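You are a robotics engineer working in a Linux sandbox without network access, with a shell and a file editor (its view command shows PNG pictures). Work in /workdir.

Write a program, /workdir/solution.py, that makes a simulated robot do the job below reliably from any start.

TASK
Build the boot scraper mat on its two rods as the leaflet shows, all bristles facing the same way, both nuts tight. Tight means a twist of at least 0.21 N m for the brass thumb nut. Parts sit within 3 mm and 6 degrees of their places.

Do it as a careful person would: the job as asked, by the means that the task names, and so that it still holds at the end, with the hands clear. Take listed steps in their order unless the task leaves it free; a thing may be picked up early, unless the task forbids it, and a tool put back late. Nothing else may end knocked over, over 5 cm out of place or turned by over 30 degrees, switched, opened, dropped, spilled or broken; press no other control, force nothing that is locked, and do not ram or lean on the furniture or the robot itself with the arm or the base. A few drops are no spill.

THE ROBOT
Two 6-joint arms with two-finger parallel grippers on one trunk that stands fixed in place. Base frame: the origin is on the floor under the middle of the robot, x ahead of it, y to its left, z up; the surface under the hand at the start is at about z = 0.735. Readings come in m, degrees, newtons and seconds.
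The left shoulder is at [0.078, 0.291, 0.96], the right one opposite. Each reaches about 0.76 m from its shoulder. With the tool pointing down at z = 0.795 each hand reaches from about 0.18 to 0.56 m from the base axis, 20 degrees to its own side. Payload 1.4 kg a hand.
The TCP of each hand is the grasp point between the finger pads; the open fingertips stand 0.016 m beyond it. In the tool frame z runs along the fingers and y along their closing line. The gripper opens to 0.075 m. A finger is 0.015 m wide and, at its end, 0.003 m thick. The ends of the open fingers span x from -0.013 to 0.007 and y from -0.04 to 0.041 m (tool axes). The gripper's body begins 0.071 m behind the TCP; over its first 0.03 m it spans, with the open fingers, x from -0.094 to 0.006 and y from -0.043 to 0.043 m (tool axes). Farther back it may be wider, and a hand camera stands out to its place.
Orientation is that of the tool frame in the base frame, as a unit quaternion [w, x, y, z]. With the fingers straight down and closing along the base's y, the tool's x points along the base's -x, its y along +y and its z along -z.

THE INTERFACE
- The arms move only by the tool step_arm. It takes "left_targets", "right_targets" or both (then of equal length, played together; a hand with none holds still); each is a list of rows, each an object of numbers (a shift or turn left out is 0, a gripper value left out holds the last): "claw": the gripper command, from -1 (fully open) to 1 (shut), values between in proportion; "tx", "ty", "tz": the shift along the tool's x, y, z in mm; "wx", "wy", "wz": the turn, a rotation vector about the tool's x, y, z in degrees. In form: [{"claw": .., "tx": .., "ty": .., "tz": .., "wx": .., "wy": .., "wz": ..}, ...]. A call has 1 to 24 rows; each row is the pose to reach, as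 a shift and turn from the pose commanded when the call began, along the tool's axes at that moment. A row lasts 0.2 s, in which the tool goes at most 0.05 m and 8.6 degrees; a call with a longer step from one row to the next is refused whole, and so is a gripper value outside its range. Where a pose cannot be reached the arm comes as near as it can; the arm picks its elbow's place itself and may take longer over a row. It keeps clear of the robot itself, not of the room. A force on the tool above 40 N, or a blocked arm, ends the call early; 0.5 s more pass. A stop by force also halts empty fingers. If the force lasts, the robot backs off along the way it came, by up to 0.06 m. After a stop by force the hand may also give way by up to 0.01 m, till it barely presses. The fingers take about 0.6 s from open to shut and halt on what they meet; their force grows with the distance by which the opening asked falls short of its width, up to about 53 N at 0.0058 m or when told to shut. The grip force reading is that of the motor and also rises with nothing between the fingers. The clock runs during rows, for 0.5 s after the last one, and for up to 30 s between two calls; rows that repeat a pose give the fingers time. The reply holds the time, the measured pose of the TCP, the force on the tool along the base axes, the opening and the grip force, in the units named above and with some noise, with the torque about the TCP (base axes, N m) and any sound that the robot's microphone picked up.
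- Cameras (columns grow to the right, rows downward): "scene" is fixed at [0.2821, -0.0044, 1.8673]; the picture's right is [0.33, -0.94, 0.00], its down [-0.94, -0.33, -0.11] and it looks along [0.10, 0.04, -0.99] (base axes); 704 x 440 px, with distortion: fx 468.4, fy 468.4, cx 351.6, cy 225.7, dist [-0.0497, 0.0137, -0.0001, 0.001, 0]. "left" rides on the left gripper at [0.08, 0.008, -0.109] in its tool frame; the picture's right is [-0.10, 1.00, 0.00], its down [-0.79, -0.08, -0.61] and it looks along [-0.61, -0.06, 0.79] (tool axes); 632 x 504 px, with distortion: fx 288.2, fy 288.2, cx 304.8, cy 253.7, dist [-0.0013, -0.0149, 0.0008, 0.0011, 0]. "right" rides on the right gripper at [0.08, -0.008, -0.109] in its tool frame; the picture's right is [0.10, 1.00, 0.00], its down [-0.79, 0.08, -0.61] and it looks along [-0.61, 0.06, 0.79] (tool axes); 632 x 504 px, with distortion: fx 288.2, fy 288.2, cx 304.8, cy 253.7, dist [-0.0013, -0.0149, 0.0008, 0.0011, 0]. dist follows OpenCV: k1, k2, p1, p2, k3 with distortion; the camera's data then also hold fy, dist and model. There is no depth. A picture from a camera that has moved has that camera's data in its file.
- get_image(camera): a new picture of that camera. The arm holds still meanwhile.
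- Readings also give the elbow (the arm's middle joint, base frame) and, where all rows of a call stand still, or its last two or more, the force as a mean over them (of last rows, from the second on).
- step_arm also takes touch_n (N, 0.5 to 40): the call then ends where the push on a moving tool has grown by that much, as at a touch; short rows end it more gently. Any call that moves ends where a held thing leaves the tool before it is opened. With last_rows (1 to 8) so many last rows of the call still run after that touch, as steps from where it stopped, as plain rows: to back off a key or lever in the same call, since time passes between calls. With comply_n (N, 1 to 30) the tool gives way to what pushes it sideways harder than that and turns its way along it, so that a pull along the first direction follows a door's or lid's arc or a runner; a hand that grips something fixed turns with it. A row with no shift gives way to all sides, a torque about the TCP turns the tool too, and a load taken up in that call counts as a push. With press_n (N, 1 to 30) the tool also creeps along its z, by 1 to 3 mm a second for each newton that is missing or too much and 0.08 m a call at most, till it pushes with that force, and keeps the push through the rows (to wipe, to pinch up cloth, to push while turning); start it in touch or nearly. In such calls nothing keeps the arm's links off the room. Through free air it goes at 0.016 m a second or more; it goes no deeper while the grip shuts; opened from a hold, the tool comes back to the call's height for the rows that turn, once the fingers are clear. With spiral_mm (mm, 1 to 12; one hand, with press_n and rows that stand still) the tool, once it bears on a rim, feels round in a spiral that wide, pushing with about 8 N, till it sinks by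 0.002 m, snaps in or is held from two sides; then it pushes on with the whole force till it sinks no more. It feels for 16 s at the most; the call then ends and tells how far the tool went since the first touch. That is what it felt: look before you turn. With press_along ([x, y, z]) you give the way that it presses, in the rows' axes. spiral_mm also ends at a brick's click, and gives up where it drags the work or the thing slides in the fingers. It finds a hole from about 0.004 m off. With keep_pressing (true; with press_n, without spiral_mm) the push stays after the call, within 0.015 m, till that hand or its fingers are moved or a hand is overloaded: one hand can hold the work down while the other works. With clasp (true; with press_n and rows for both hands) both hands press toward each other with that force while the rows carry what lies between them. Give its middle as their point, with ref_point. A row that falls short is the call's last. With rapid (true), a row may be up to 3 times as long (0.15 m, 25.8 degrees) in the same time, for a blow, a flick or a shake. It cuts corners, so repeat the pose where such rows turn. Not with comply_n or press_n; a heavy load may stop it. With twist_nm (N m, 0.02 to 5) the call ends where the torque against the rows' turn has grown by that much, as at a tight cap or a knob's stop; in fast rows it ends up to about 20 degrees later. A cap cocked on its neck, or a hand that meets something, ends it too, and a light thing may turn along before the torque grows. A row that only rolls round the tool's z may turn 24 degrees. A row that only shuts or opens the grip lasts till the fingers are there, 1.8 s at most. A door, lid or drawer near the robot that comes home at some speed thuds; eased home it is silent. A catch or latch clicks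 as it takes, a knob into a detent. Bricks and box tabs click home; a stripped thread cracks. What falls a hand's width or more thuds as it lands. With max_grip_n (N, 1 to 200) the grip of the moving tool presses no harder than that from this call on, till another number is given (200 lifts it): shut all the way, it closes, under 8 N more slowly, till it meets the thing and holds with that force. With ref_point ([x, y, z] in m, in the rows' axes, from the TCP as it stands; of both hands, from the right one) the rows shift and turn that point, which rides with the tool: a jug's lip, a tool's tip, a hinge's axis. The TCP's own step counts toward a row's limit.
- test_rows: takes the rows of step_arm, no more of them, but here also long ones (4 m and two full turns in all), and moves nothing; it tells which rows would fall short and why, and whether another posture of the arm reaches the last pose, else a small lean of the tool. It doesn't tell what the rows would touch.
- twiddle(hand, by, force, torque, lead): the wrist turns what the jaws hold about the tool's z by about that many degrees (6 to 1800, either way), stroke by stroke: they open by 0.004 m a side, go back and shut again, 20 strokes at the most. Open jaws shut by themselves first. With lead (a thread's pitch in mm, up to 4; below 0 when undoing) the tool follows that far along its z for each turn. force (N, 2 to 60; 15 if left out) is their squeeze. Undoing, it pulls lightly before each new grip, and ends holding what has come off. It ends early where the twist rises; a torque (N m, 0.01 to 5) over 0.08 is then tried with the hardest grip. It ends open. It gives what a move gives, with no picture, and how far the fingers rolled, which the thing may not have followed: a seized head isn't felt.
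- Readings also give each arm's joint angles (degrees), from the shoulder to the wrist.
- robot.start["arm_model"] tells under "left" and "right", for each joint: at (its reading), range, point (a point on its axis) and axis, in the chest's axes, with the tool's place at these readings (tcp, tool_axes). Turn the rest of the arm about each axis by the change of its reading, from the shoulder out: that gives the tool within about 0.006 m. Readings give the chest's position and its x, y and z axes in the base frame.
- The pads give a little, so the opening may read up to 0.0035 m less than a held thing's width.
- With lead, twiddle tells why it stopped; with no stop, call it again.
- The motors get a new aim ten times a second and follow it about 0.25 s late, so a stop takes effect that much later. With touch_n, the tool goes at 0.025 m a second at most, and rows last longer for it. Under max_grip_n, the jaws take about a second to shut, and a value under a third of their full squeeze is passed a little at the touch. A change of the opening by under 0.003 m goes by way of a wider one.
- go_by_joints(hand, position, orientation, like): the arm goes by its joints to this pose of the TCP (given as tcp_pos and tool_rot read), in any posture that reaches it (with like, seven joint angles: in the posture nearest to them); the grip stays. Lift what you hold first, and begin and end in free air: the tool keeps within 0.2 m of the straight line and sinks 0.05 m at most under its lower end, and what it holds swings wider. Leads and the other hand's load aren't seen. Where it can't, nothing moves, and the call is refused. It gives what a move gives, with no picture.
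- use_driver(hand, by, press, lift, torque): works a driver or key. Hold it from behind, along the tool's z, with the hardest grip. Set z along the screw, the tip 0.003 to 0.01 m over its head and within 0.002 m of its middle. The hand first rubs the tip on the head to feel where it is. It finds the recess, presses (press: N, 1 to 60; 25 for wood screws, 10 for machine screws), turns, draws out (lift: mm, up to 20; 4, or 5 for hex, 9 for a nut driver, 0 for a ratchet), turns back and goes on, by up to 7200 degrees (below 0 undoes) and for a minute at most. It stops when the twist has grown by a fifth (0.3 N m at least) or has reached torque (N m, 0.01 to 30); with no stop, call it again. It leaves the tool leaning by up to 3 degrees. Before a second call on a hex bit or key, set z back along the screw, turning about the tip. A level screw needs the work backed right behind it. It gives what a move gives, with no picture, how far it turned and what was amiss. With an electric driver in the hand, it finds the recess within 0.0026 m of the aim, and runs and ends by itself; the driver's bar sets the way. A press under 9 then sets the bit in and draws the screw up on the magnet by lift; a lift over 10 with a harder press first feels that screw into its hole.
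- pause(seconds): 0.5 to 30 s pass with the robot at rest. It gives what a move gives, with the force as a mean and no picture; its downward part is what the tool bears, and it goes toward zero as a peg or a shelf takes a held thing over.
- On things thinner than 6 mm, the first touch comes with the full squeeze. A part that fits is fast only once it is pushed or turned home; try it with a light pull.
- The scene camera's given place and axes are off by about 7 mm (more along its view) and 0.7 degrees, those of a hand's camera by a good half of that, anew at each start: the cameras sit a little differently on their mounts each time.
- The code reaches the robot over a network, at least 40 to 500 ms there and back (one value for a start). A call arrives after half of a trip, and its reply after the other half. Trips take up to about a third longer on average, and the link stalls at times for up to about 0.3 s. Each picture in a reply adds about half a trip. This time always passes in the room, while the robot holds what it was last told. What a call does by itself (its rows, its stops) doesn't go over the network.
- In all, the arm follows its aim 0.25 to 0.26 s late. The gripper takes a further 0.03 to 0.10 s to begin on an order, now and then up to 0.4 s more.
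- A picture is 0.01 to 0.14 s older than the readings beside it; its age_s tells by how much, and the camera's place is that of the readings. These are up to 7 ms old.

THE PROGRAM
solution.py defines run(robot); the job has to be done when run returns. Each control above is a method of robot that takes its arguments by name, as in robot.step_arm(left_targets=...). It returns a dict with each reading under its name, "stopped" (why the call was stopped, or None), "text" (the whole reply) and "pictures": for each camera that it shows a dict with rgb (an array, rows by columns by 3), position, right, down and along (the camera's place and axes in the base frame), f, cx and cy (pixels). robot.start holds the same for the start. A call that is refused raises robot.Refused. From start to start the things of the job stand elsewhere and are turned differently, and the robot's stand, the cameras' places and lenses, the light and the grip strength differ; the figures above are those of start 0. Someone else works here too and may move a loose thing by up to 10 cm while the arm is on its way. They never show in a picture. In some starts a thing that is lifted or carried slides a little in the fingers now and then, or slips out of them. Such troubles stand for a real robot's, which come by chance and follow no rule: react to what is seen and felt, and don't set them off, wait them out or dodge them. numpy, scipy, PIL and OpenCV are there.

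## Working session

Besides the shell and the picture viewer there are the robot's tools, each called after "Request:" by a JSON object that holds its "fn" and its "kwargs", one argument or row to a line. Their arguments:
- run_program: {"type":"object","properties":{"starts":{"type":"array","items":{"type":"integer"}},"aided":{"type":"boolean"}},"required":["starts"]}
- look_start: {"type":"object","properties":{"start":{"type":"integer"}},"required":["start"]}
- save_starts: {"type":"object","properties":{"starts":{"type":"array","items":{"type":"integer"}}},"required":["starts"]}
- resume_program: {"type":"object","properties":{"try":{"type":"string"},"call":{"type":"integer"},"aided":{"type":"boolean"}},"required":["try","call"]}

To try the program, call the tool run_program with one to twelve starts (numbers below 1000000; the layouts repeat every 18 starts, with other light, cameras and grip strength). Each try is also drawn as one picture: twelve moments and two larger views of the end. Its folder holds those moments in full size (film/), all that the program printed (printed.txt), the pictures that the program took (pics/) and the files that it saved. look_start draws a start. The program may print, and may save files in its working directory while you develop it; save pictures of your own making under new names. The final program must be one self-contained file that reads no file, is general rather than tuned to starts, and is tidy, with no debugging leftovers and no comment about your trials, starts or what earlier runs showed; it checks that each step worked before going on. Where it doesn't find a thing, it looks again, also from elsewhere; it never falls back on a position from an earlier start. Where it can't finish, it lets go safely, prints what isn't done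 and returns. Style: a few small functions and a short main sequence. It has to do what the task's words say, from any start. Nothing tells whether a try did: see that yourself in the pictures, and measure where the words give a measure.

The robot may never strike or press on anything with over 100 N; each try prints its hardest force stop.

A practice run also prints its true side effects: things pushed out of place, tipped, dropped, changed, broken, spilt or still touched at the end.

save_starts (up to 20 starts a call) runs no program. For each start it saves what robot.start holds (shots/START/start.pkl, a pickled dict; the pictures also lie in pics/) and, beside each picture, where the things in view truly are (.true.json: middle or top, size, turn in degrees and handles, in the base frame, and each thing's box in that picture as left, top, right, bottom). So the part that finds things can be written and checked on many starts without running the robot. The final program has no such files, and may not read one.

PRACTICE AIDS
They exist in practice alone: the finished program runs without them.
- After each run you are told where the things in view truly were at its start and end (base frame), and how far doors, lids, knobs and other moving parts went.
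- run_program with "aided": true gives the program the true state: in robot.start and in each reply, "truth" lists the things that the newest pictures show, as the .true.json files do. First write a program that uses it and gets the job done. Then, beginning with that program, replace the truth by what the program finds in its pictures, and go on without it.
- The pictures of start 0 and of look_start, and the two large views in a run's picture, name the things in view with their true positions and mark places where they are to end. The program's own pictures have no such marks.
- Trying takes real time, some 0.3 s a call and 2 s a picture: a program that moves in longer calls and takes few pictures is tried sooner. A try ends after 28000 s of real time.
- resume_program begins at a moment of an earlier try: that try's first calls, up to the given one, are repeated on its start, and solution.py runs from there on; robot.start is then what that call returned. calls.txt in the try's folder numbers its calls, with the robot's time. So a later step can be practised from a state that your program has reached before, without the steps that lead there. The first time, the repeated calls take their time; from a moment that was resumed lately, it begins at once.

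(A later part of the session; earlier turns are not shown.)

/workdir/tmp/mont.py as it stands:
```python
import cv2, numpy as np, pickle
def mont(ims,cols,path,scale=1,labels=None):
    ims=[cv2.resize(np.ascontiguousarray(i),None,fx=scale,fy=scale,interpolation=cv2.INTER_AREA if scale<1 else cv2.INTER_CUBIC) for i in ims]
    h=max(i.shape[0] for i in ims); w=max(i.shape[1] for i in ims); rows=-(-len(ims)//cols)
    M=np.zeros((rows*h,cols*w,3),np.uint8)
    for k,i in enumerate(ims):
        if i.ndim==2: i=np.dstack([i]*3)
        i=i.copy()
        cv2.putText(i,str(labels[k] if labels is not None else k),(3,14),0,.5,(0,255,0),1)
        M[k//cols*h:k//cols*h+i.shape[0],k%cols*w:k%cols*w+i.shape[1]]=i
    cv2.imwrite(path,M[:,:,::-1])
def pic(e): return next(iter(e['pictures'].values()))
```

```bash
cd /workdir; grep -v "show\|fix \|^\[[0-9 sr]*\] \(bristle\|slat\|spacer\|nut\|washer\)" runs/007_start0/debug.txt | cut -c1-170 | tail -n +86 | grep -v "send [lr] \(24\|11\|1\) .*w 0.0[0-9]* $" | head -90; echo; tail -8 runs/007_start17/debug.txt | cut -c1-200; ls runs/007_start0/*.jpg | xargs -n1 basename | tr '\n' ' '; ls runs/007_start17/*lying*
```

```text
[52 191s r296] offset 2.0 [ 0.1 -2.  -1.6 -0.3  0.6  0. ]
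[53 196s r302]    send r 14  err [ 1.   0.6 -0. ] F [0.2, 0.0, -1.2] w 0.023 
[53 196s r302]    by readings 1.2
[54 200s r307]    send r 14  err [-0.8  0.3  0.5] F [0.1, -0.2, -0.3] w 0.0229 
[54 200s r307]    by readings 0.8
[55 203s r313]    send r 14  err [-0.   0.1 -1. ] F [0.5, 1.2, 0.5] w 0.0229 
[55 203s r313]    by readings 0.1
[55 203s r318] held spacer 0.66 0.75 [ 0.2  0.   0.  -0.   0.3  0. ] sd [0.2 0.2 0.1 0.6 0.6 0. ] tilt [0.5 0. ]
[55 203s r318] rods 0.68 [ 0.1  0.  -0.2  0.   0.   0. ]
[55 203s r318] offset 0.1 [ 0.   0.  -1.2 -0.4  0.3  0. ]
[56 207s r323]    send r 8  err [0.6 0.2 7.9] F [-0.2, 0.5, 0.2] w 0.0229 
[56 207s r323] after dip [  0.5   1.2 -20.   -2.6   1.1   0.1]
[56 207s r328] held spacer 0.68 0.6 [-0.1 -0.2  0.1  0.6 -0.3  0. ] sd [0.2 0.2 0.1 0.8 0.9 0. ] tilt [2.  0.7]
[56 207s r328] seen [  0.4   1.  -19.8  -2.    0.8   0.1]
[57 211s r332]    send r 8  err [1.  0.3 0.3] F [1.4, -0.2, -0.4] w 0.0229 
[58 212s r334]    send r 1  err [1.  0.4 0.3] F [0.3, 0.1, -0.1] w 0.0447  heard: thud
[59 215s r337]    send r 9  err [ 1.7  0.7 -0.1] F [0.6, 0.3, 0.3] w 0.0447 
[59 215s r337] grasp 0.007842122838171336 [-0.1072 -0.061   0.0003] 0.041999999999999996
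[60 218s r341]    send r 13  err [-0.1  0.5 -4.9] F [-0.4, -1.1, -0.4] w 0.0447 
[62 223s r345]    send l 14  err [ 0.1 -0.8  5.3] F [-1.2, 1.4, 0.3] w 0.0419 
[63 228s r349]    send l 20  err [0.7 0.4 0.3] F [-0.7, -0.2, -0.2] w 0.0419 
[63 228s r352] lying spacer 0.47 0.5 [ 1.3  1.9 -0.3 -0.6  0.6 -0. ]
[64 233s r357]    send l 19  err [-0.5 -0.7 -0.4] F [0.3, -0.1, 0.9] w 0.0419 
[64 233s r357] at grasp [-0.5 -0.1  0.9  0.1  0.  -0.3] dz -0.4
[65 235s r359] closed spacer 0.0227 53.1
[67 242s r370]    send l 15  err [ 1.5 -2.2 -3. ] F [1.3, -0.5, -0.6] w 0.0227 
[68 245s r375]    send l 14  err [-0.2 -0.2 -2.5] F [0.7, 0.0, 0.2] w 0.0227 
[68 245s r375] watch right 160 84 0.5 [-0.03 -0.18  0.13] [  37.    6.    6.   44.   24. -100.]
[70 252s r383]    send r 2  err [-1.7 -3.2  1.4] F [-0.2, -0.4, -0.8] w 0.0447 
[70 252s r387] held spacer 0.77 0.84 [-1.3 -1.6 -1.1 -1.8  1.3  0. ] sd [0.2 0.2 0.1 0.7 0.9 0. ] tilt [-1.5  1.2]
[70 252s r388] rods 0.74 [ 0.   0.1  0.2  0.   0.  -0. ]
[70 252s r388] offset 1.9 [-1.5 -1.3 -3.8 -1.5  1.2  0. ]
[71 257s r392]    send l 14  err [ 0.1  0.4 -0.8] F [0.0, -0.7, 0.2] w 0.0227 
[71 257s r392]    by readings 0.4
[71 257s r395] held spacer 0.73 0.9 [-1.6  0.8  0.1 -0.1  0.1 -0. ] sd [0.2 0.2 0.1 0.6 0.6 0. ] tilt [0.1 0.2]
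[71 257s r396] rods 0.7 [-0.   0.1  0.  -0.  -0.   0. ]
[71 257s r396] offset 1.5 [-1.3  0.7 -0.6  0.1  0.2 -0. ]
[72 262s r400]    send l 14  err [-0.6 -0.3  1.1] F [0.9, -0.6, -0.8] w 0.0227 
[72 262s r400]    by readings 0.7
[73 266s r403]    send l 14  err [ 0.1 -0.8 -1.7] F [0.7, 0.0, 0.1] w 0.0227 
[73 266s r403]    by readings 0.9
[74 270s r407]    send l 14  err [-0.3  0.3  0.4] F [0.8, -0.1, -0.3] w 0.0227 
[74 270s r407]    by readings 0.4
[74 270s r411] held spacer 0.79 0.89 [ 1.2 -1.  -0.3 -0.1  0.1 -0. ] sd [0.2 0.2 0.1 0.6 0.7 0. ] tilt [-0.1  0.1]
[74 270s r411] rods 0.66 [-0.   0.  -0.2 -0.  -0.   0. ]
[74 270s r411] offset 1.8 [ 1.6 -0.7  0.3 -0.1  0.1  0. ]
[75 275s r414]    send l 14  err [0.6 0.9 0. ] F [0.2, -0.2, 0.1] w 0.0227 
[75 275s r414]    by readings 1.2
[76 278s r419]    send l 14  err [-0.8 -0.1  0.3] F [0.2, 0.2, -0.5] w 0.0227 
[76 278s r419]    by readings 0.9
[77 282s r422]    send l 14  err [ 1.1 -0.1  1.8] F [-0.4, -0.2, 0.7] w 0.0227 
[77 282s r422]    by readings 1.2
[77 282s r425] held spacer 0.77 0.84 [-0.6  0.5  0.6 -0.1 -0.  -0. ] sd [0.2 0.2 0.1 0.6 0.7 0. ] tilt [-0.3  0.1]
[77 282s r425] rods 0.7 [ 0.   0.1 -0.5 -0.  -0.  -0. ]
[77 282s r425] offset 1.0 [-0.7 -0.6  2.8 -0.3  0.1  0. ]
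[78 287s r429]    send l 14  err [-1.2  0.  -0.6] F [-0.2, -0.1, -0.5] w 0.0227 
[78 287s r429]    by readings 1.2
[79 291s r432]    send l 14  err [ 0.6  0.2 -1.4] F [0.6, -0.3, 0.5] w 0.0227 
[79 291s r432]    by readings 0.6
[80 294s r436]    send l 14  err [-0.1  0.   3. ] F [-0.2, -0.2, -0.2] w 0.0227 
[80 294s r436]    by readings 0.0
[81 297s r438]    send l 8  err [-0.1 -0.1  3.9] F [-0.2, 0.8, 0.4] w 0.0227 
[81 297s r438] after dip [ -0.3  -0.2 -20.9   2.3  -1.4  -0.2]
[81 297s r442] held spacer 0.8 0.92 [ 0.1  0.1  0.2 -0.2  0.3  0. ] sd [0.2 0.2 0.1 0.7 0.9 0. ] tilt [ 2.1 -1. ]
[81 297s r442] seen [ -0.2  -0.2 -20.7   2.1  -1.   -0.2]
[82 300s r445]    send l 7  err [ 0.4  0.5 -4.6] F [-0.4, -1.0, -0.3] w 0.0227 
[83 302s r446]    send l 1  err [ 0.1 -0.2 -5.3] F [0.3, -0.3, -0.2] w 0.0456  heard: thud
[84 304s r448]    send l 9  err [ 0.1 -0.3 -3.9] F [0.8, 0.3, -0.1] w 0.0456 
[84 304s r448] grasp 0.007809140261831462 [-0.0714  0.0171  0.    ] 0.041999999999999996
[85 308s r450]    send l 14  err [ 1.   1.2 -3. ] F [0.3, -0.2, 0.2] w 0.0456 
[87 313s r455]    send r 16  err [4.6 1.7 8.4] F [-0.4, -1.0, -0.2] w 0.0414 
[88 318s r458]    send r 20  err [1.7 0.8 2.1] F [0.1, 0.5, -0.3] w 0.0414 
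[88 318s r460] lying spacer 0.89 0.97 [-0.3 -0.1  0.1  0.  -0.1 -0. ]
[89 323s r463]    send r 19  err [ 0.3  0.1 -0.4] F [-0.7, 0.0, 0.2] w 0.0414 
[89 323s r463] at grasp [ 0.  -0.1  0.5 -0.1  0.1  0.1] dz -0.4
[90 325s r465] closed spacer 0.0231 53.0
[92 331s r473]    send r 9  err [ 0.9 -0.9 -2.2] F [-0.2, -0.6, -0.7] w 0.0231 
[93 335s r478]    send r 14  err [ 1.1 -0.6 -0.7] F [-0.2, -0.4, -0.8] w 0.0229 
[93 335s r479] watch left 160 17 0.55 [-0.02  0.23  0.07] [-33.  18.  -5.  41. -44.  71.]
[94 340s r486]    send l 23  err [-2.1  3.7 -1.7] F [-0.5, 1.1, -0.5] w 0.0456 
[94 340s r490] held spacer 0.81 0.94 [-0.5 -0.4  1.7  0.  -0.8  0. ] sd [0.2 0.3 0.1 0.9 0.8 0. ] tilt [-0.8  0.3]
[94 340s r490] rods 0.71 [ 0.1  0.1 -0.2  0.  -0.   0. ]
[94 340s r490] offset 1.0 [ 0.9 -0.5  1.6 -0.  -0.8 -0. ]
[95 345s r494]    send r 14  err [-0.5  1.   0.9] F [-0.6, -0.2, -0.4] w 0.0229 
[95 345s r494]    by readings 1.1
[96 349s r499]    send r 14  err [-0.4 -0.1 -1.3] F [-0.1, 0.6, 0.0] w 0.0229 
[96 349s r499]    by readings 0.5
[97 351s r502]    send r 8  err [ 0.2 -0.5  5.4] F [-1.0, -0.4, -0.4] w 0.0229 
[97 351s r502] after dip [  0.4  -0.3 -22.4  -2.    2.4  -0. ]
[97 351s r506] held spacer 0.76 0.76 [-0.2  0.4 -0.2  0.4 -0.2  0. ] sd [0.2 0.2 0.1 0.9 0.8 0. ] tilt [2.6 0.8]

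[20 68s r114]    send r 20  err [ 2.2 -2.4  1.6] F [1.1, 0.2, 0.0] w 0.0748 
[21 69s r116]    send l 1  err [1.8 0.4 0.2] F [0.7, -0.7, 0.9] w 0.0419 
[22 74s r121]    send l 24  err [-0.8  2.4  0.8] F [-0.4, -0.2, 1.0] w 0.0419 
[23 79s r126]    send l 20  err [-0.4  1.6 -3.9] F [0.4, 0.5, 0.1] w 0.0419 
[23 79s r129] fix left 0.42 [ 1.9 -2.3  2.8 -0.5 -0.2 -0. ]
[23 79s r129]    show v029_fix.jpg
[23 79s r129] lying spacer 0.31 0.48 [ 0.3  0.9 -2.2 -0.1  0.3 -0. ]
[23 79s r129]    show v030_lying.jpg
v001_first.jpg v002_first.jpg v003_fix.jpg v004_fix.jpg v005_fix.jpg v006_fix.jpg v007_fix.jpg v008_fix.jpg v009_fix.jpg v010_fix.jpg v011_fix.jpg v012_fix.jpg v013_fix.jpg v014_fix.jpg v015_fix.jpg v016_fix.jpg v017_fix.jpg v018_fix.jpg v019_fix.jpg v020_fix.jpg v021_fix.jpg v022_fix.jpg v023_fix.jpg v024_fix.jpg v025_fix.jpg v026_fix.jpg v027_fix.jpg v028_fix.jpg v029_fix.jpg v030_lying.jpg v031_fix.jpg v032_fix.jpg v033_held.jpg v034_fix.jpg v035_fix.jpg v036_held.jpg v037_fix.jpg v038_fix.jpg v039_held.jpg v040_fix.jpg v041_lying.jpg v042_fix.jpg v043_fix.jpg v044_held.jpg v045_fix.jpg v046_fix.jpg v047_held.jpg v048_fix.jpg v049_fix.jpg v050_held.jpg v051_fix.jpg v052_fix.jpg v053_held.jpg v054_fix.jpg v055_lying.jpg v056_fix.jpg v057_fix.jpg v058_held.jpg v059_fix.jpg v060_fix.jpg v061_held.jpg v062_fix.jpg v063_fix.jpg v064_held.jpg v065_fix.jpg v066_fix.jpg v067_held.jpg v068_fix.jpg v069_fix.jpg v070_held.jpg v071_fix.jpg v072_lying.jpg v073_fix.jpg v074_fix.jpg v075_held.jpg v076_fix.jpg v077_fix.jpg v078_held.jpg runs/007_start17/v030_lying.jpg
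```

```bash
cd /workdir; cat > tmp/sh.py <<'E'
import sys,cv2,glob; sys.path.insert(0,'/workdir/tmp')
from mont import *
cols,scale=int(sys.argv[1]),float(sys.argv[2]); F=sys.argv[3:]
mont([cv2.imread(f)[:,:,::-1] for f in F],cols,'/workdir/tmp/a.png',scale,[f.split('/')[-1] for f in F])
E
python3 tmp/sh.py 2 0.55 $(ls runs/007_start0/*held* | head -4) $(ls runs/007_start0/*lying* | head -1) runs/007_start17/*lying*
```

```text
(no output)
```

View /workdir/tmp/a.png

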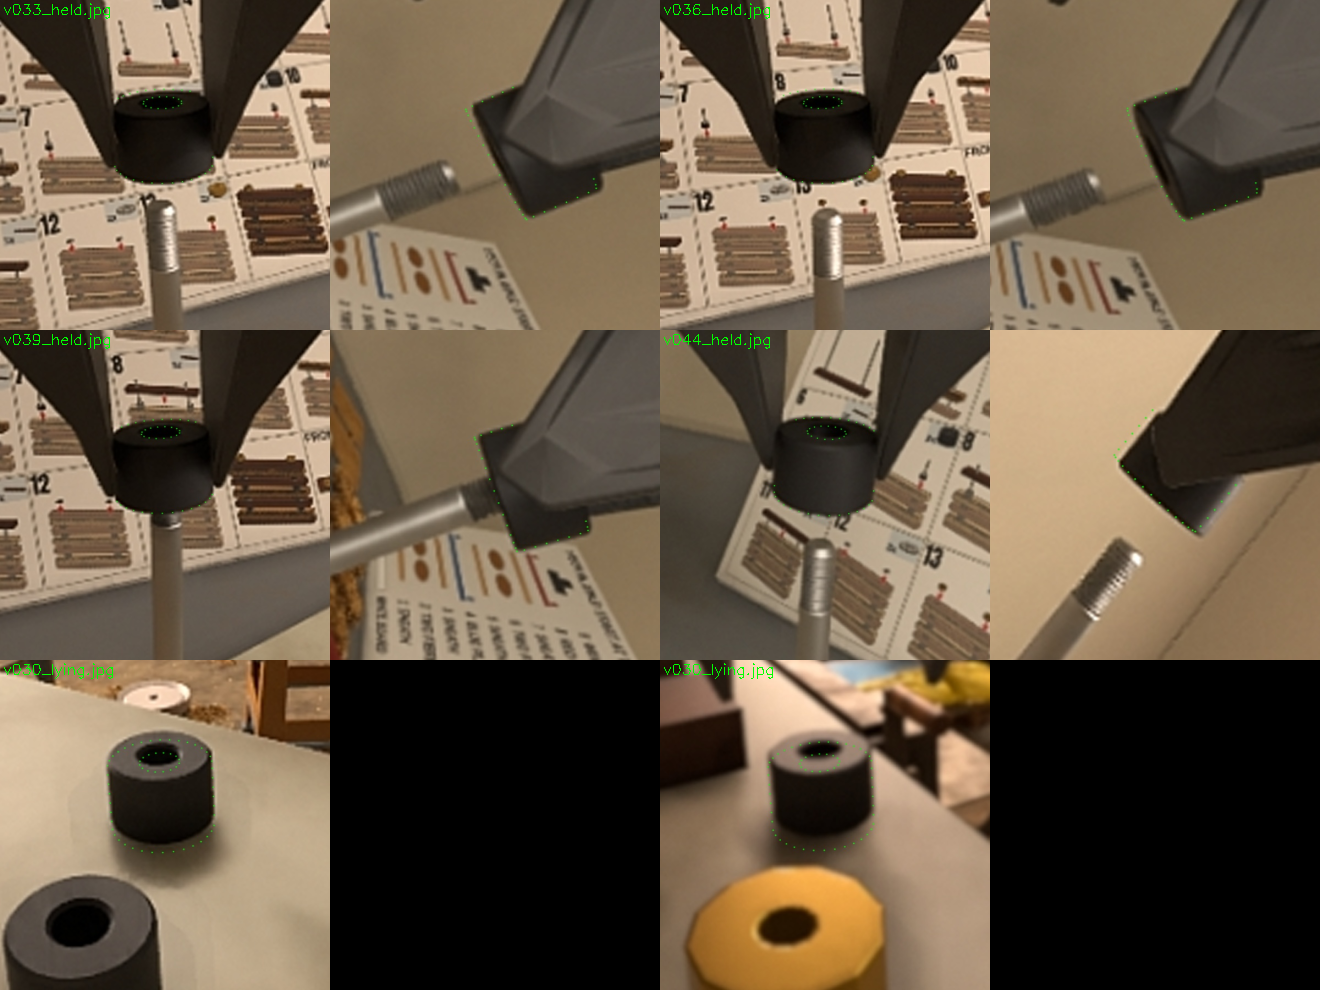

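```bash
cd /workdir && ls -la . src tmp runs | head -120 && wc -l src/*.py && cat src/a_base.py src/a_debug.py
```

```text
.:
total 104
drwxr-xr-x  9 agent agent  4096 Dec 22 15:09 .
drwxr-xr-x 22 root  root   4096 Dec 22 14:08 ..
drwxr-xr-x  2 agent agent  4096 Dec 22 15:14 __pycache__
drwxr-xr-x  2 agent agent  4096 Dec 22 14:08 pics
drwxr-xr-x 14 agent agent  4096 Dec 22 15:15 runs
drwxr-xr-x 20 agent agent  4096 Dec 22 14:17 shots
-rw-r--r--  1 agent agent 67270 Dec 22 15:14 solution.py
drwxr-xr-x  2 agent agent  4096 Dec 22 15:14 src
drwxr-xr-x  3 agent agent  4096 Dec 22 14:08 start0
drwxr-xr-x  2 agent agent  4096 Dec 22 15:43 tmp

runs:
total 56
drwxr-xr-x 14 agent agent 4096 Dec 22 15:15 .
drwxr-xr-x  9 agent agent 4096 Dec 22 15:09 ..
drwxr-xr-x  4 agent agent 4096 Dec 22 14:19 002_start0
drwxr-xr-x  4 agent agent 4096 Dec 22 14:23 003_start0
drwxr-xr-x  4 agent agent 4096 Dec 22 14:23 003_start3
drwxr-xr-x  4 agent agent 4096 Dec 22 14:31 004_start0
drwxr-xr-x  4 agent agent 4096 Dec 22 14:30 004_start3
drwxr-xr-x  4 agent agent 4096 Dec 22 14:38 005_start0
drwxr-xr-x  4 agent agent 4096 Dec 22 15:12 006_start0
drwxr-xr-x  4 agent agent 4096 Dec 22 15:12 006_start17
drwxr-xr-x  4 agent agent 4096 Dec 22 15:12 006_start5
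drwxr-xr-x  4 agent agent 4096 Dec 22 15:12 006_start7
drwxr-xr-x  4 agent agent 4096 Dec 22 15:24 007_start0
drwxr-xr-x  4 agent agent 4096 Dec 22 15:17 007_start17

src:
total 100
drwxr-xr-x 2 agent agent  4096 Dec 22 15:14 .
drwxr-xr-x 9 agent agent  4096 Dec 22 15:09 ..
-rw-r--r-- 1 agent agent 12789 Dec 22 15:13 a_base.py
-rw-r--r-- 1 agent agent  1852 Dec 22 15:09 a_debug.py
-rw-r--r-- 1 agent agent 12369 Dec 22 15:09 b_view.py
-rw-r--r-- 1 agent agent  5172 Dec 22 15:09 c_model.py
-rw-r--r-- 1 agent agent  5447 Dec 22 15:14 d_parts.py
-rw-r--r-- 1 agent agent  4807 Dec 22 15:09 e_arm.py
-rw-r--r-- 1 agent agent  8798 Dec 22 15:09 f_cell.py
-rw-r--r-- 1 agent agent  2558 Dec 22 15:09 g_survey.py
-rw-r--r-- 1 agent agent  4933 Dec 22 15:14 h_pick.py
-rw-r--r-- 1 agent agent  6119 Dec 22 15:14 i_thread.py

tmp:
total 141300
drwxr-xr-x 2 agent agent     4096 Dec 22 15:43 .
drwxr-xr-x 9 agent agent     4096 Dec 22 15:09 ..
-rw-r--r-- 1 agent agent  1342485 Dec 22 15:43 a.png
-rw-r--r-- 1 agent agent    12099 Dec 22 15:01 ba.pkl
-rw-r--r-- 1 agent agent     3453 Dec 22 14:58 ba.py
-rw-r--r-- 1 agent agent     1952 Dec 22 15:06 ba2.py
-rw-r--r-- 1 agent agent     1054 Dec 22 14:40 col.py
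-rw-r--r-- 1 agent agent      892 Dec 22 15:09 dev.py
-rw-r--r-- 1 agent agent     1066 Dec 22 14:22 e1.py
-rw-r--r-- 1 agent agent     1700 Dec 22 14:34 e2.py
-rw-r--r-- 1 agent agent      659 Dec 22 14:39 f2.py
-rw-r--r-- 1 agent agent     1861 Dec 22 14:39 f3.py
-rw-r--r-- 1 agent agent     1544 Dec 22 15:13 fake.py
-rw-r--r-- 1 agent agent     2156 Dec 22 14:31 fitk.py
-rw-r--r-- 1 agent agent      724 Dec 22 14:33 fr.py
-rw-r--r-- 1 agent agent      573 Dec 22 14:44 g1.py
-rw-r--r-- 1 agent agent      963 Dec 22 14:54 g2.py
-rw-r--r-- 1 agent agent     1338 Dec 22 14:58 g3.py
-rw-r--r-- 1 agent agent     1097 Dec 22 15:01 g4.py
-rw-r--r-- 1 agent agent     1954 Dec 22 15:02 g5.py
-rw-r--r-- 1 agent agent     1213 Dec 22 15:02 g6.py
-rw-r--r-- 1 agent agent     1595 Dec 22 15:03 g7.py
-rw-r--r-- 1 agent agent      662 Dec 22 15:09 g8.py
-rw-r--r-- 1 agent agent     2573 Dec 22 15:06 g9.py
-rw-r--r-- 1 agent agent     1289 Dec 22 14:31 geo.py
-rw-r--r-- 1 agent agent     1236 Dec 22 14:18 kin.py
-rw-r--r-- 1 agent agent  1047926 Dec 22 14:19 l011.png
-rw-r--r-- 1 agent agent  1141753 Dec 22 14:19 l015.png
-rw-r--r-- 1 agent agent  1008139 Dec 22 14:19 l019.png
-rw-r--r-- 1 agent agent     2554 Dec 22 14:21 lib0.py
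-rw-r--r-- 1 agent agent     1658 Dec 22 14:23 lib1.py
-rw-r--r-- 1 agent agent  2478243 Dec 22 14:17 m0.png
-rw-r--r-- 1 agent agent  2498827 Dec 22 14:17 m1.png
-rw-r--r-- 1 agent agent  2414379 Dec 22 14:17 m2.png
-rwxr-xr-x 1 agent agent      120 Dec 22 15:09 mk.sh
-rw-r--r-- 1 agent agent      698 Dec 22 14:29 mont.py
-rw-r--r-- 1 agent agent 65969395 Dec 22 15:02 mounts.pkl
-rw-r--r-- 1 agent agent     1853 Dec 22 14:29 pnp.py
-rw-r--r-- 1 agent agent     3994 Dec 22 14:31 pnp2.py
-rw-r--r-- 1 agent agent      932 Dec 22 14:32 reach.py
-rw-r--r-- 1 agent agent      242 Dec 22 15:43 sh.py
-rw-r--r-- 1 agent agent      697 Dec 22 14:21 t1.py
-rw-r--r-- 1 agent agent      735 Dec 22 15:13 t2.py
-rw-r--r-- 1 agent agent    46804 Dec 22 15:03 truth.pkl
-rw-r--r-- 1 agent agent 66561531 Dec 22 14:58 views.pkl
-rw-r--r-- 1 agent agent      491 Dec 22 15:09 x1.py
-rw-r--r-- 1 agent agent     2426 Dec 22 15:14 x2.py
  263 src/a_base.py
   27 src/a_debug.py
  227 src/b_view.py
  100 src/c_model.py
   99 src/d_parts.py
  101 src/e_arm.py
  162 src/f_cell.py
   52 src/g_survey.py
  112 src/h_pick.py
  114 src/i_thread.py
 1257 total
"""Builds the boot scraper mat on its two rods.

Places are 4x4 poses in the fixture's frame: the origin lies on the board under the middle of the
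base slat, x points away from the robot, y to its left, z up. Lengths are metres, angles degrees.
"""
from collections import namedtuple
from copy import copy
from itertools import product

import cv2
import numpy as np
from numpy.linalg import inv, norm
from scipy.optimize import linprog
from scipy.sparse.csgraph import dijkstra
from scipy.spatial.transform import Rotation

RNG = np.random.default_rng(0)


class Failed(Exception):
    """A step did not work."""


# ---------------------------------------------------------------- poses

def shift(x=0.0, y=0.0, z=0.0):
    pose = np.eye(4)
    pose[:3, 3] = x, y, z
    return pose


def turn(axis, degrees):
    """Turns about axis 0, 1 or 2: one pose for each angle given."""
    angle = np.radians(degrees)
    pose = np.tile(np.eye(4), np.shape(angle) + (1, 1))
    i, j = (axis + 1) % 3, (axis + 2) % 3
    pose[..., i, i] = pose[..., j, j] = np.cos(angle)
    pose[..., j, i], pose[..., i, j] = np.sin(angle), -np.sin(angle)
    return pose


def to_pose(step):
    """Poses from steps: a shift, then a rotation vector."""
    steps = np.array(step, float).reshape(-1, 6)
    poses = np.tile(np.eye(4), (len(steps), 1, 1))
    poses[:, :3, :3], poses[:, :3, 3] = Rotation.from_rotvec(steps[:, 3:], degrees=True).as_matrix(), steps[:, :3]
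    return poses.reshape(np.shape(step)[:-1] + (4, 4))


def to_step(pose):
    turns = Rotation.from_matrix(pose[..., :3, :3].reshape(-1, 3, 3)).as_rotvec(degrees=True)
    return np.concatenate([pose[..., :3, 3], turns.reshape(pose.shape[:-2] + (3,))], -1)


def place(pose, points):
    return points @ np.swapaxes(pose[..., :3, :3], -1, -2) + pose[..., None, :3, 3]


def unit(vectors):
    return vectors / (norm(vectors, axis=-1, keepdims=True) + 1e-12)


def heading(pose):
    return np.degrees(np.arctan2(pose[1, 0], pose[0, 0]))


def pointing(yaw, lean):
    """The tool pointing down, leant forward by lean and turned by yaw; its fingers close level."""
    return turn(2, yaw) @ turn(1, 180.0 - np.asarray(lean))


# ---------------------------------------------------------------- shapes

Box = namedtuple('Box', 'middle half colour')
Round = namedtuple('Round', 'middle radius half colour')
Ridge = namedtuple('Ridge', 'corners outward colour')

TABLE_Z, BOARD_LEVEL = -0.012, 0.747
ROD_Y, ROD_RADIUS, ROD_TOP = 0.095, 0.0039, 0.216
BASE_TOP = 0.018
BOARD = Box((-0.038, 0.0005, TABLE_Z / 2), (0.1665, 0.3985, -TABLE_Z / 2), 'board')
BASE = Box((0, 0, 0.0086), (0.0179, 0.1347, 0.0086), 'dark')
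RAILS = [Box((side * 0.0255, 0, 0.007), (0.0069, 0.0945, 0.007), 'light') for side in (1, -1)]
STOPS = [Box((0, side * 0.1424, 0.007), (0.0128, 0.0064, 0.007), 'light') for side in (1, -1)]
RODS = [Round((0, side * ROD_Y, 0.117), ROD_RADIUS, 0.0985, 'any') for side in (1, -1)]
PEGS = [Round((x, 0.142, 0.006), 0.0068, 0.006, 'light') for x in (-0.155, -0.09)]

Outline = namedtuple('Outline', 'points outward weight colour')


def box_outline(box, eye):
    """The edges of a box that show from eye; its rims weigh more than its creases."""
    half, eye = np.array(box.half), eye - box.middle
    for axis, *signs in product(range(3), (1, -1), (1, -1)):
        across = [(axis + 1) % 3, (axis + 2) % 3]
        facing = signs * eye[across] > half[across]
        if facing.any():
            count = int(np.clip(half[axis] / 0.005, 2, 30))
            points = np.zeros((count, 3))
            points[:, across] = signs * half[across]
            points[:, axis] = np.linspace(-1, 1, count) * (half[axis] - 0.003)
            outward = unit(np.cross(np.eye(3)[axis], points - eye))
            outward *= np.sign((outward * (points - points * np.eye(3)[axis])).sum(1))[:, None]
            foot = axis != 2 and points[0, 2] < 0
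            faint = foot or facing.all() or box.colour == 'coir'
            yield points + box.middle, outward, 0.4 if faint else 1.0, '' if facing.all() else box.colour


def round_outline(body, eye):
    """The rims and flanks of an upright cylinder that show from eye; with no height it is a hole's mouth."""
    eye = eye - body.middle
    angles = np.linspace(0, 2 * np.pi, 32 if body.radius > 0.008 else 16, endpoint=False)
    radial = np.c_[np.cos(angles), np.sin(angles), 0 * angles]
    near = radial @ eye > body.radius
    for end in (1, -1) if body.half else (1,):
        points = radial * body.radius + [0, 0, end * body.half]
        outward = unit(np.cross(np.cross([0, 0, 1], radial), points - eye))
        open_end = end * eye[2] > body.half
        outward *= np.sign(outward @ [0, 0, end] * ~np.bool_(open_end) + (outward * radial).sum(1) * open_end)[:, None]
        rim = (near != open_end) if body.half else np.full(len(near), open_end)
        yield points[rim] + body.middle, outward[rim], 1.0, body.colour
    if body.half > 0.002 and norm(eye[:2]) > body.radius:
        heights = np.linspace(-1, 1, int(np.clip(body.half / 0.0012, 3, 50))) * (body.half - 0.0015)
        for side in (1, -1):
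            angle = np.arctan2(eye[1], eye[0]) + side * np.arccos(body.radius / norm(eye[:2]))
            outward = np.tile([np.cos(angle), np.sin(angle), 0], (len(heights), 1))
            yield outward * body.radius + np.outer(heights, [0, 0, 1]) + body.middle, outward, 1.0, body.colour


def ridge_outline(ridge, eye):
    """A chain of straight edges that always shows."""
    for start, end in zip(ridge.corners, ridge.corners[1:]):
        points = np.linspace(start, end, int(norm(np.subtract(end, start)) / 0.002) + 2)
        outward = unit(np.cross(np.subtract(end, start), points - eye))
        yield points, outward * np.sign(outward @ ridge.outward)[:, None], 1.0, ridge.colour


def outline(shape, eye):
    """Points along the edges of a shape (a list of boxes, rounds and ridges), seen from eye in its own frame."""
    tracers = {Box: box_outline, Round: round_outline, Ridge: ridge_outline}
    edges = [edge for body in shape for edge in tracers[type(body)](body, eye)]
    counts = [len(edge[0]) for edge in edges]
    points, outward, weight, colour = zip(*edges)
    return Outline(np.vstack(points), np.vstack(outward), np.repeat(weight, counts), np.repeat(colour, counts))


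def blocks_of(shape, pose=np.eye(4)):
    """A shape's solid bodies, each as a pose, half sizes and a radius by which it is wider all round."""
    return [(pose @ shift(*body.middle), np.array(body.half), 0.0) if isinstance(body, Box) else
            (pose @ shift(*body.middle), np.array([0, 0, body.half]), body.radius)
            for body in shape if not isinstance(body, Ridge) and body.half]


def gap_to_blocks(balls, blocks):
    """For each set of balls, the least distance to the blocks, up to 0.06 m."""
    flat = balls.reshape(-1, 4)
    gaps = np.full(len(flat), 0.06)
    low, high = flat[:, :3].T - flat[:, 3] - 0.06, flat[:, :3].T + flat[:, 3] + 0.06
    for pose, half, radius in blocks:
        reach = abs(pose[:3, :3]) @ half + radius
        near = np.flatnonzero(low[2] < pose[2, 3] + reach[2])
        for axis in (0, 1):
            near = near[(low[axis, near] < pose[axis, 3] + reach[axis]) & (high[axis, near] > pose[axis, 3] - reach[axis])]
        x, y, z = np.maximum(abs((flat[near, :3] - pose[:3, 3]) @ pose[:3, :3]) - half, 0).T
        gaps[near] = np.minimum(gaps[near], np.hypot(np.maximum(np.hypot(x, y) - radius, 0), z) - flat[near, 3])
    return gaps.reshape(balls.shape[:-1]).min(-1)


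def gap_to_balls(balls, others):
    """For each set of balls, the least distance to the other balls."""
    balls, others = balls.astype(np.float32), others.astype(np.float32)
    squares = (balls[..., :3] ** 2).sum(-1)[..., None] + (others[..., :3] ** 2).sum(-1)[..., None, :]
    apart = np.sqrt(abs(squares - 2 * balls[..., :3] @ np.swapaxes(others[..., :3], -1, -2)))
    return ((apart - others[..., None, :, 3]).min(-1) - balls[..., 3]).min(-1)


def place_balls(pose, balls):
    centres = place(pose, balls[:, :3])
    return np.concatenate([centres, np.broadcast_to(balls[:, 3:], centres.shape[:-1] + (1,))], -1)


# ---------------------------------------------------------------- the arm's build

READ_ZERO = np.array([0, 0, 90, 0, 90, 0])
READ_RANGE = np.array([[-148, -70, 22, -88, 2, -118], [173, 118, 175, 88, 178, 118]])
UPPER_ARM, FOREARM, WRIST = 0.264, (0.245, 0.06), 0.074
FLANGE = turn(1, 90) @ shift(0.044, 0, 0.1664)
FINGERTIP, FULL_OPENING = 0.016, 0.075
LINKS = ((2, shift()), (1, shift(0.02)), (1, shift(z=UPPER_ARM)), (1, shift(FOREARM[0], 0, FOREARM[1])),
         (2, shift(WRIST)), (0, shift()))


def link_frames(joints):
    """The frames of the six links and of the tool, from the foot of the arm."""
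    frames, pose = [], np.eye(4)
    for k, (axis, offset) in enumerate(LINKS):
        pose = pose @ offset @ turn(axis, joints[..., k])
        frames.append(pose)
    return frames + [pose @ FLANGE]


def solve_joints(tool):
    """The joint angles, elbow up, for tool poses from the foot of the arm; NaN where out of reach."""
    hand = tool @ inv(FLANGE)
    swing = np.degrees(np.arctan2(hand[..., 1, 3], hand[..., 0, 3]))
    hand = turn(2, -swing) @ hand
    pitch = np.arctan2(-hand[..., 2, 0], hand[..., 0, 0])
    out, up = hand[..., 0, 3] - 0.02 - WRIST * np.cos(pitch), hand[..., 2, 3] + WRIST * np.sin(pitch)
    forearm = np.hypot(*FOREARM)
    bend = (out ** 2 + up ** 2 - UPPER_ARM ** 2 - forearm ** 2) / (2 * UPPER_ARM * forearm)
    bend = np.arccos(np.where(abs(bend) < 1, bend, np.nan))
    shoulder = np.degrees(np.arctan2(out, up) - np.arctan2(forearm * np.sin(bend), UPPER_ARM + forearm * np.cos(bend)))
    elbow = np.degrees(bend + np.arctan2(FOREARM[1], FOREARM[0])) - 90
    wrist = (np.degrees(pitch) - shoulder - elbow + 180) % 360 - 180
    yaw = np.degrees(np.arcsin(np.clip(hand[..., 1, 0], -1, 1)))
    rolled = turn(2, -yaw) @ turn(1, -np.degrees(pitch)) @ hand
    roll = np.degrees(np.arctan2(rolled[..., 2, 1], rolled[..., 1, 1]))
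    return np.stack([swing, shoulder, elbow, wrist, yaw, roll], -1)


def gravity_torques(joints):
    """Roughly what the arm's own weight puts on each joint, in N m."""
    frames = link_frames(joints)
    masses = ((1, (0, 0, 0.13), 1.5), (2, (0.12, 0, 0.05), 1.0), (3, (0.05, 0, 0.02), 0.5), (5, (0.05, 0, 0), 1.0))
    torques = np.zeros(np.shape(joints))
    for (k, (axis, _)), (link, centre, mass) in product(enumerate(LINKS), masses):
        if link >= k:
            lever = (frames[link] @ np.r_[centre, 1])[..., :3] - frames[k][..., :3, 3]
            torques[..., k] += (np.cross(lever, [0, 0, -9.8 * mass]) * frames[k][..., :3, axis]).sum(-1)
    return torques


def beads(start, end, radius, count=None):
    """Balls (x, y, z, radius) in a row."""
    count = count or int(norm(np.subtract(end, start)) / (1.2 * radius)) + 2
    return np.c_[np.linspace(start, end, count), np.full(count, radius)]


def hand_balls(opening):
    """Balls that fill the gripper and its camera, in the tool's frame."""
    balls = [beads((-0.044, 0, -0.105), (-0.044, 0, -0.19), 0.031), beads((-0.01, 0, -0.118), (0.07, 0, -0.118), 0.007),
             beads((0.087, 0, -0.118), (0.087, 0, -0.118), 0.018, 1), beads((-0.082, -0.01, -0.095), (-0.082, 0.01, -0.095), 0.016)]
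    balls += [beads((-0.084, y, -0.073), (-0.005, y, -0.073), 0.014) for y in (-0.031, -0.01, 0.01, 0.031)]
    rows = ((0.0145, -0.005, 0.0015), (0.011, -0.009, 0.002), (0.006, -0.014, 0.0025), (0, -0.02, 0.003),
            (-0.008, -0.028, 0.0038), (-0.018, -0.038, 0.005), (-0.031, -0.053, 0.008), (-0.048, -0.096, 0.0125))
    for side, (z, back, radius) in product((1, -1), rows):
        y = side * (opening / 2 + radius)
        balls.append(beads((back + radius, y, z), (0.007 - radius, y, z), radius, 5 if z > -0.005 else 6))
    return np.vstack(balls)


LINK_BALLS = {1: beads((0, 0, 0.035), (0, 0, UPPER_ARM), 0.042, 7),
              2: np.vstack([beads((0, 0, 0), (0.04, 0, 0.05), 0.048), beads((0.08, 0, 0.06), (0.245, 0, 0.06), 0.038)]),
              3: np.vstack([beads((0, 0, 0), (0.03, 0, 0.02), 0.04), beads((WRIST, 0, 0.05), (WRIST, 0, 0.07), 0.034)])}


def finger_edges(opening):
    """The rims of the two fingers as the hand's own camera sees them, in the tool's frame."""
    outer = np.array([(7, 2.3, 12), (7, 5.9, -8), (7, 10.1, -20), (7, 19.7, -45)]) / 1000
    inner = np.array([(-6.3, 0, 14.2), (-16, 0, 4), (-23, 0, -6), (-34.5, 0, -25)]) / 1000
    tip = np.array([(7, 1.6, 13.6), (7, 0.2, 13.6)]) / 1000
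    return [Ridge((corners + [0, opening / 2, 0]) * [1, side, 1], np.multiply(outward, [1, side, 1]), 'black')
            for side in (1, -1) for corners, outward in ((outer, (0, 1, 0)), (inner, (0, -1, 0)), (tip, (0, 0, 1)))]


import pickle, time
np.set_printoptions(suppress=True, linewidth=200, precision=4, legacy='1.25')
LOGF = open('debug.txt', 'w') if __name__ != 'dev' else None
STATE = dict(t=0, n=0, calls=0, t0=time.time())
def DEBUG(*a): print('[%d %.0fs r%.0f]' % (STATE['calls'], STATE['t'], time.time() - STATE['t0']), *a, file=LOGF, flush=True)
def TRACE(arm, batch, options, reply):
    STATE['t'] = reply['t']; STATE['calls'] += 1
    extra = [l for l in reply['text'].split('\n') if not l.startswith(('t:', 'left_', 'right_', 'chest', 'left joints allow', 'right joints allow'))]
    DEBUG('   send', arm.name[0], len(batch), options or '', 'err', ((link_frames(arm.read)[-1] - link_frames(batch[-1])[-1])[:3, 3] * 1e3).round(1),
          'F', reply[arm.name + '_contact_force'], 'w', arm.opening, reply['stopped'] or '', *extra)
def SHOW(tag, views, shape, pose, zoom=None):
    if LOGF is None: return
    STATE['n'] += 1; ims = []
    for view in views:
        k = 2 if zoom is None else 5
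        im = cv2.resize(view.picture['rgb'], None, fx=k, fy=k, interpolation=cv2.INTER_CUBIC)
        for u, v in (view.project(place(pose, view.edges(shape, pose)[0].points)) + .5) * k - .5:
            cv2.circle(im, (int(round(u * 16)), int(round(v * 16))), 14, (0, 255, 0), -1, cv2.LINE_AA, 4)
        if zoom is not None:
            u, v = np.clip(view.project(pose[:3, 3]) * k, 0, im.shape[1::-1]).astype(int); r = int(np.clip(zoom * k * 288 / norm(view.eye - pose[:3, 3]), 20, 1500))
            im = cv2.resize(np.pad(im, ((r, r), (r, r), (0, 0)))[v:v + 2 * r, u:u + 2 * r], (600, 600), interpolation=cv2.INTER_AREA)
        ims.append(im[::-1, ::-1, ::-1])
    name = 'v%03d_%s.jpg' % (STATE['n'], tag); cv2.imwrite(name, np.hstack(ims)); DEBUG('   show', name)
def DUMP(name, data):
    if LOGF is not None: pickle.dump(data, open(name + '.pkl', 'wb'))
```

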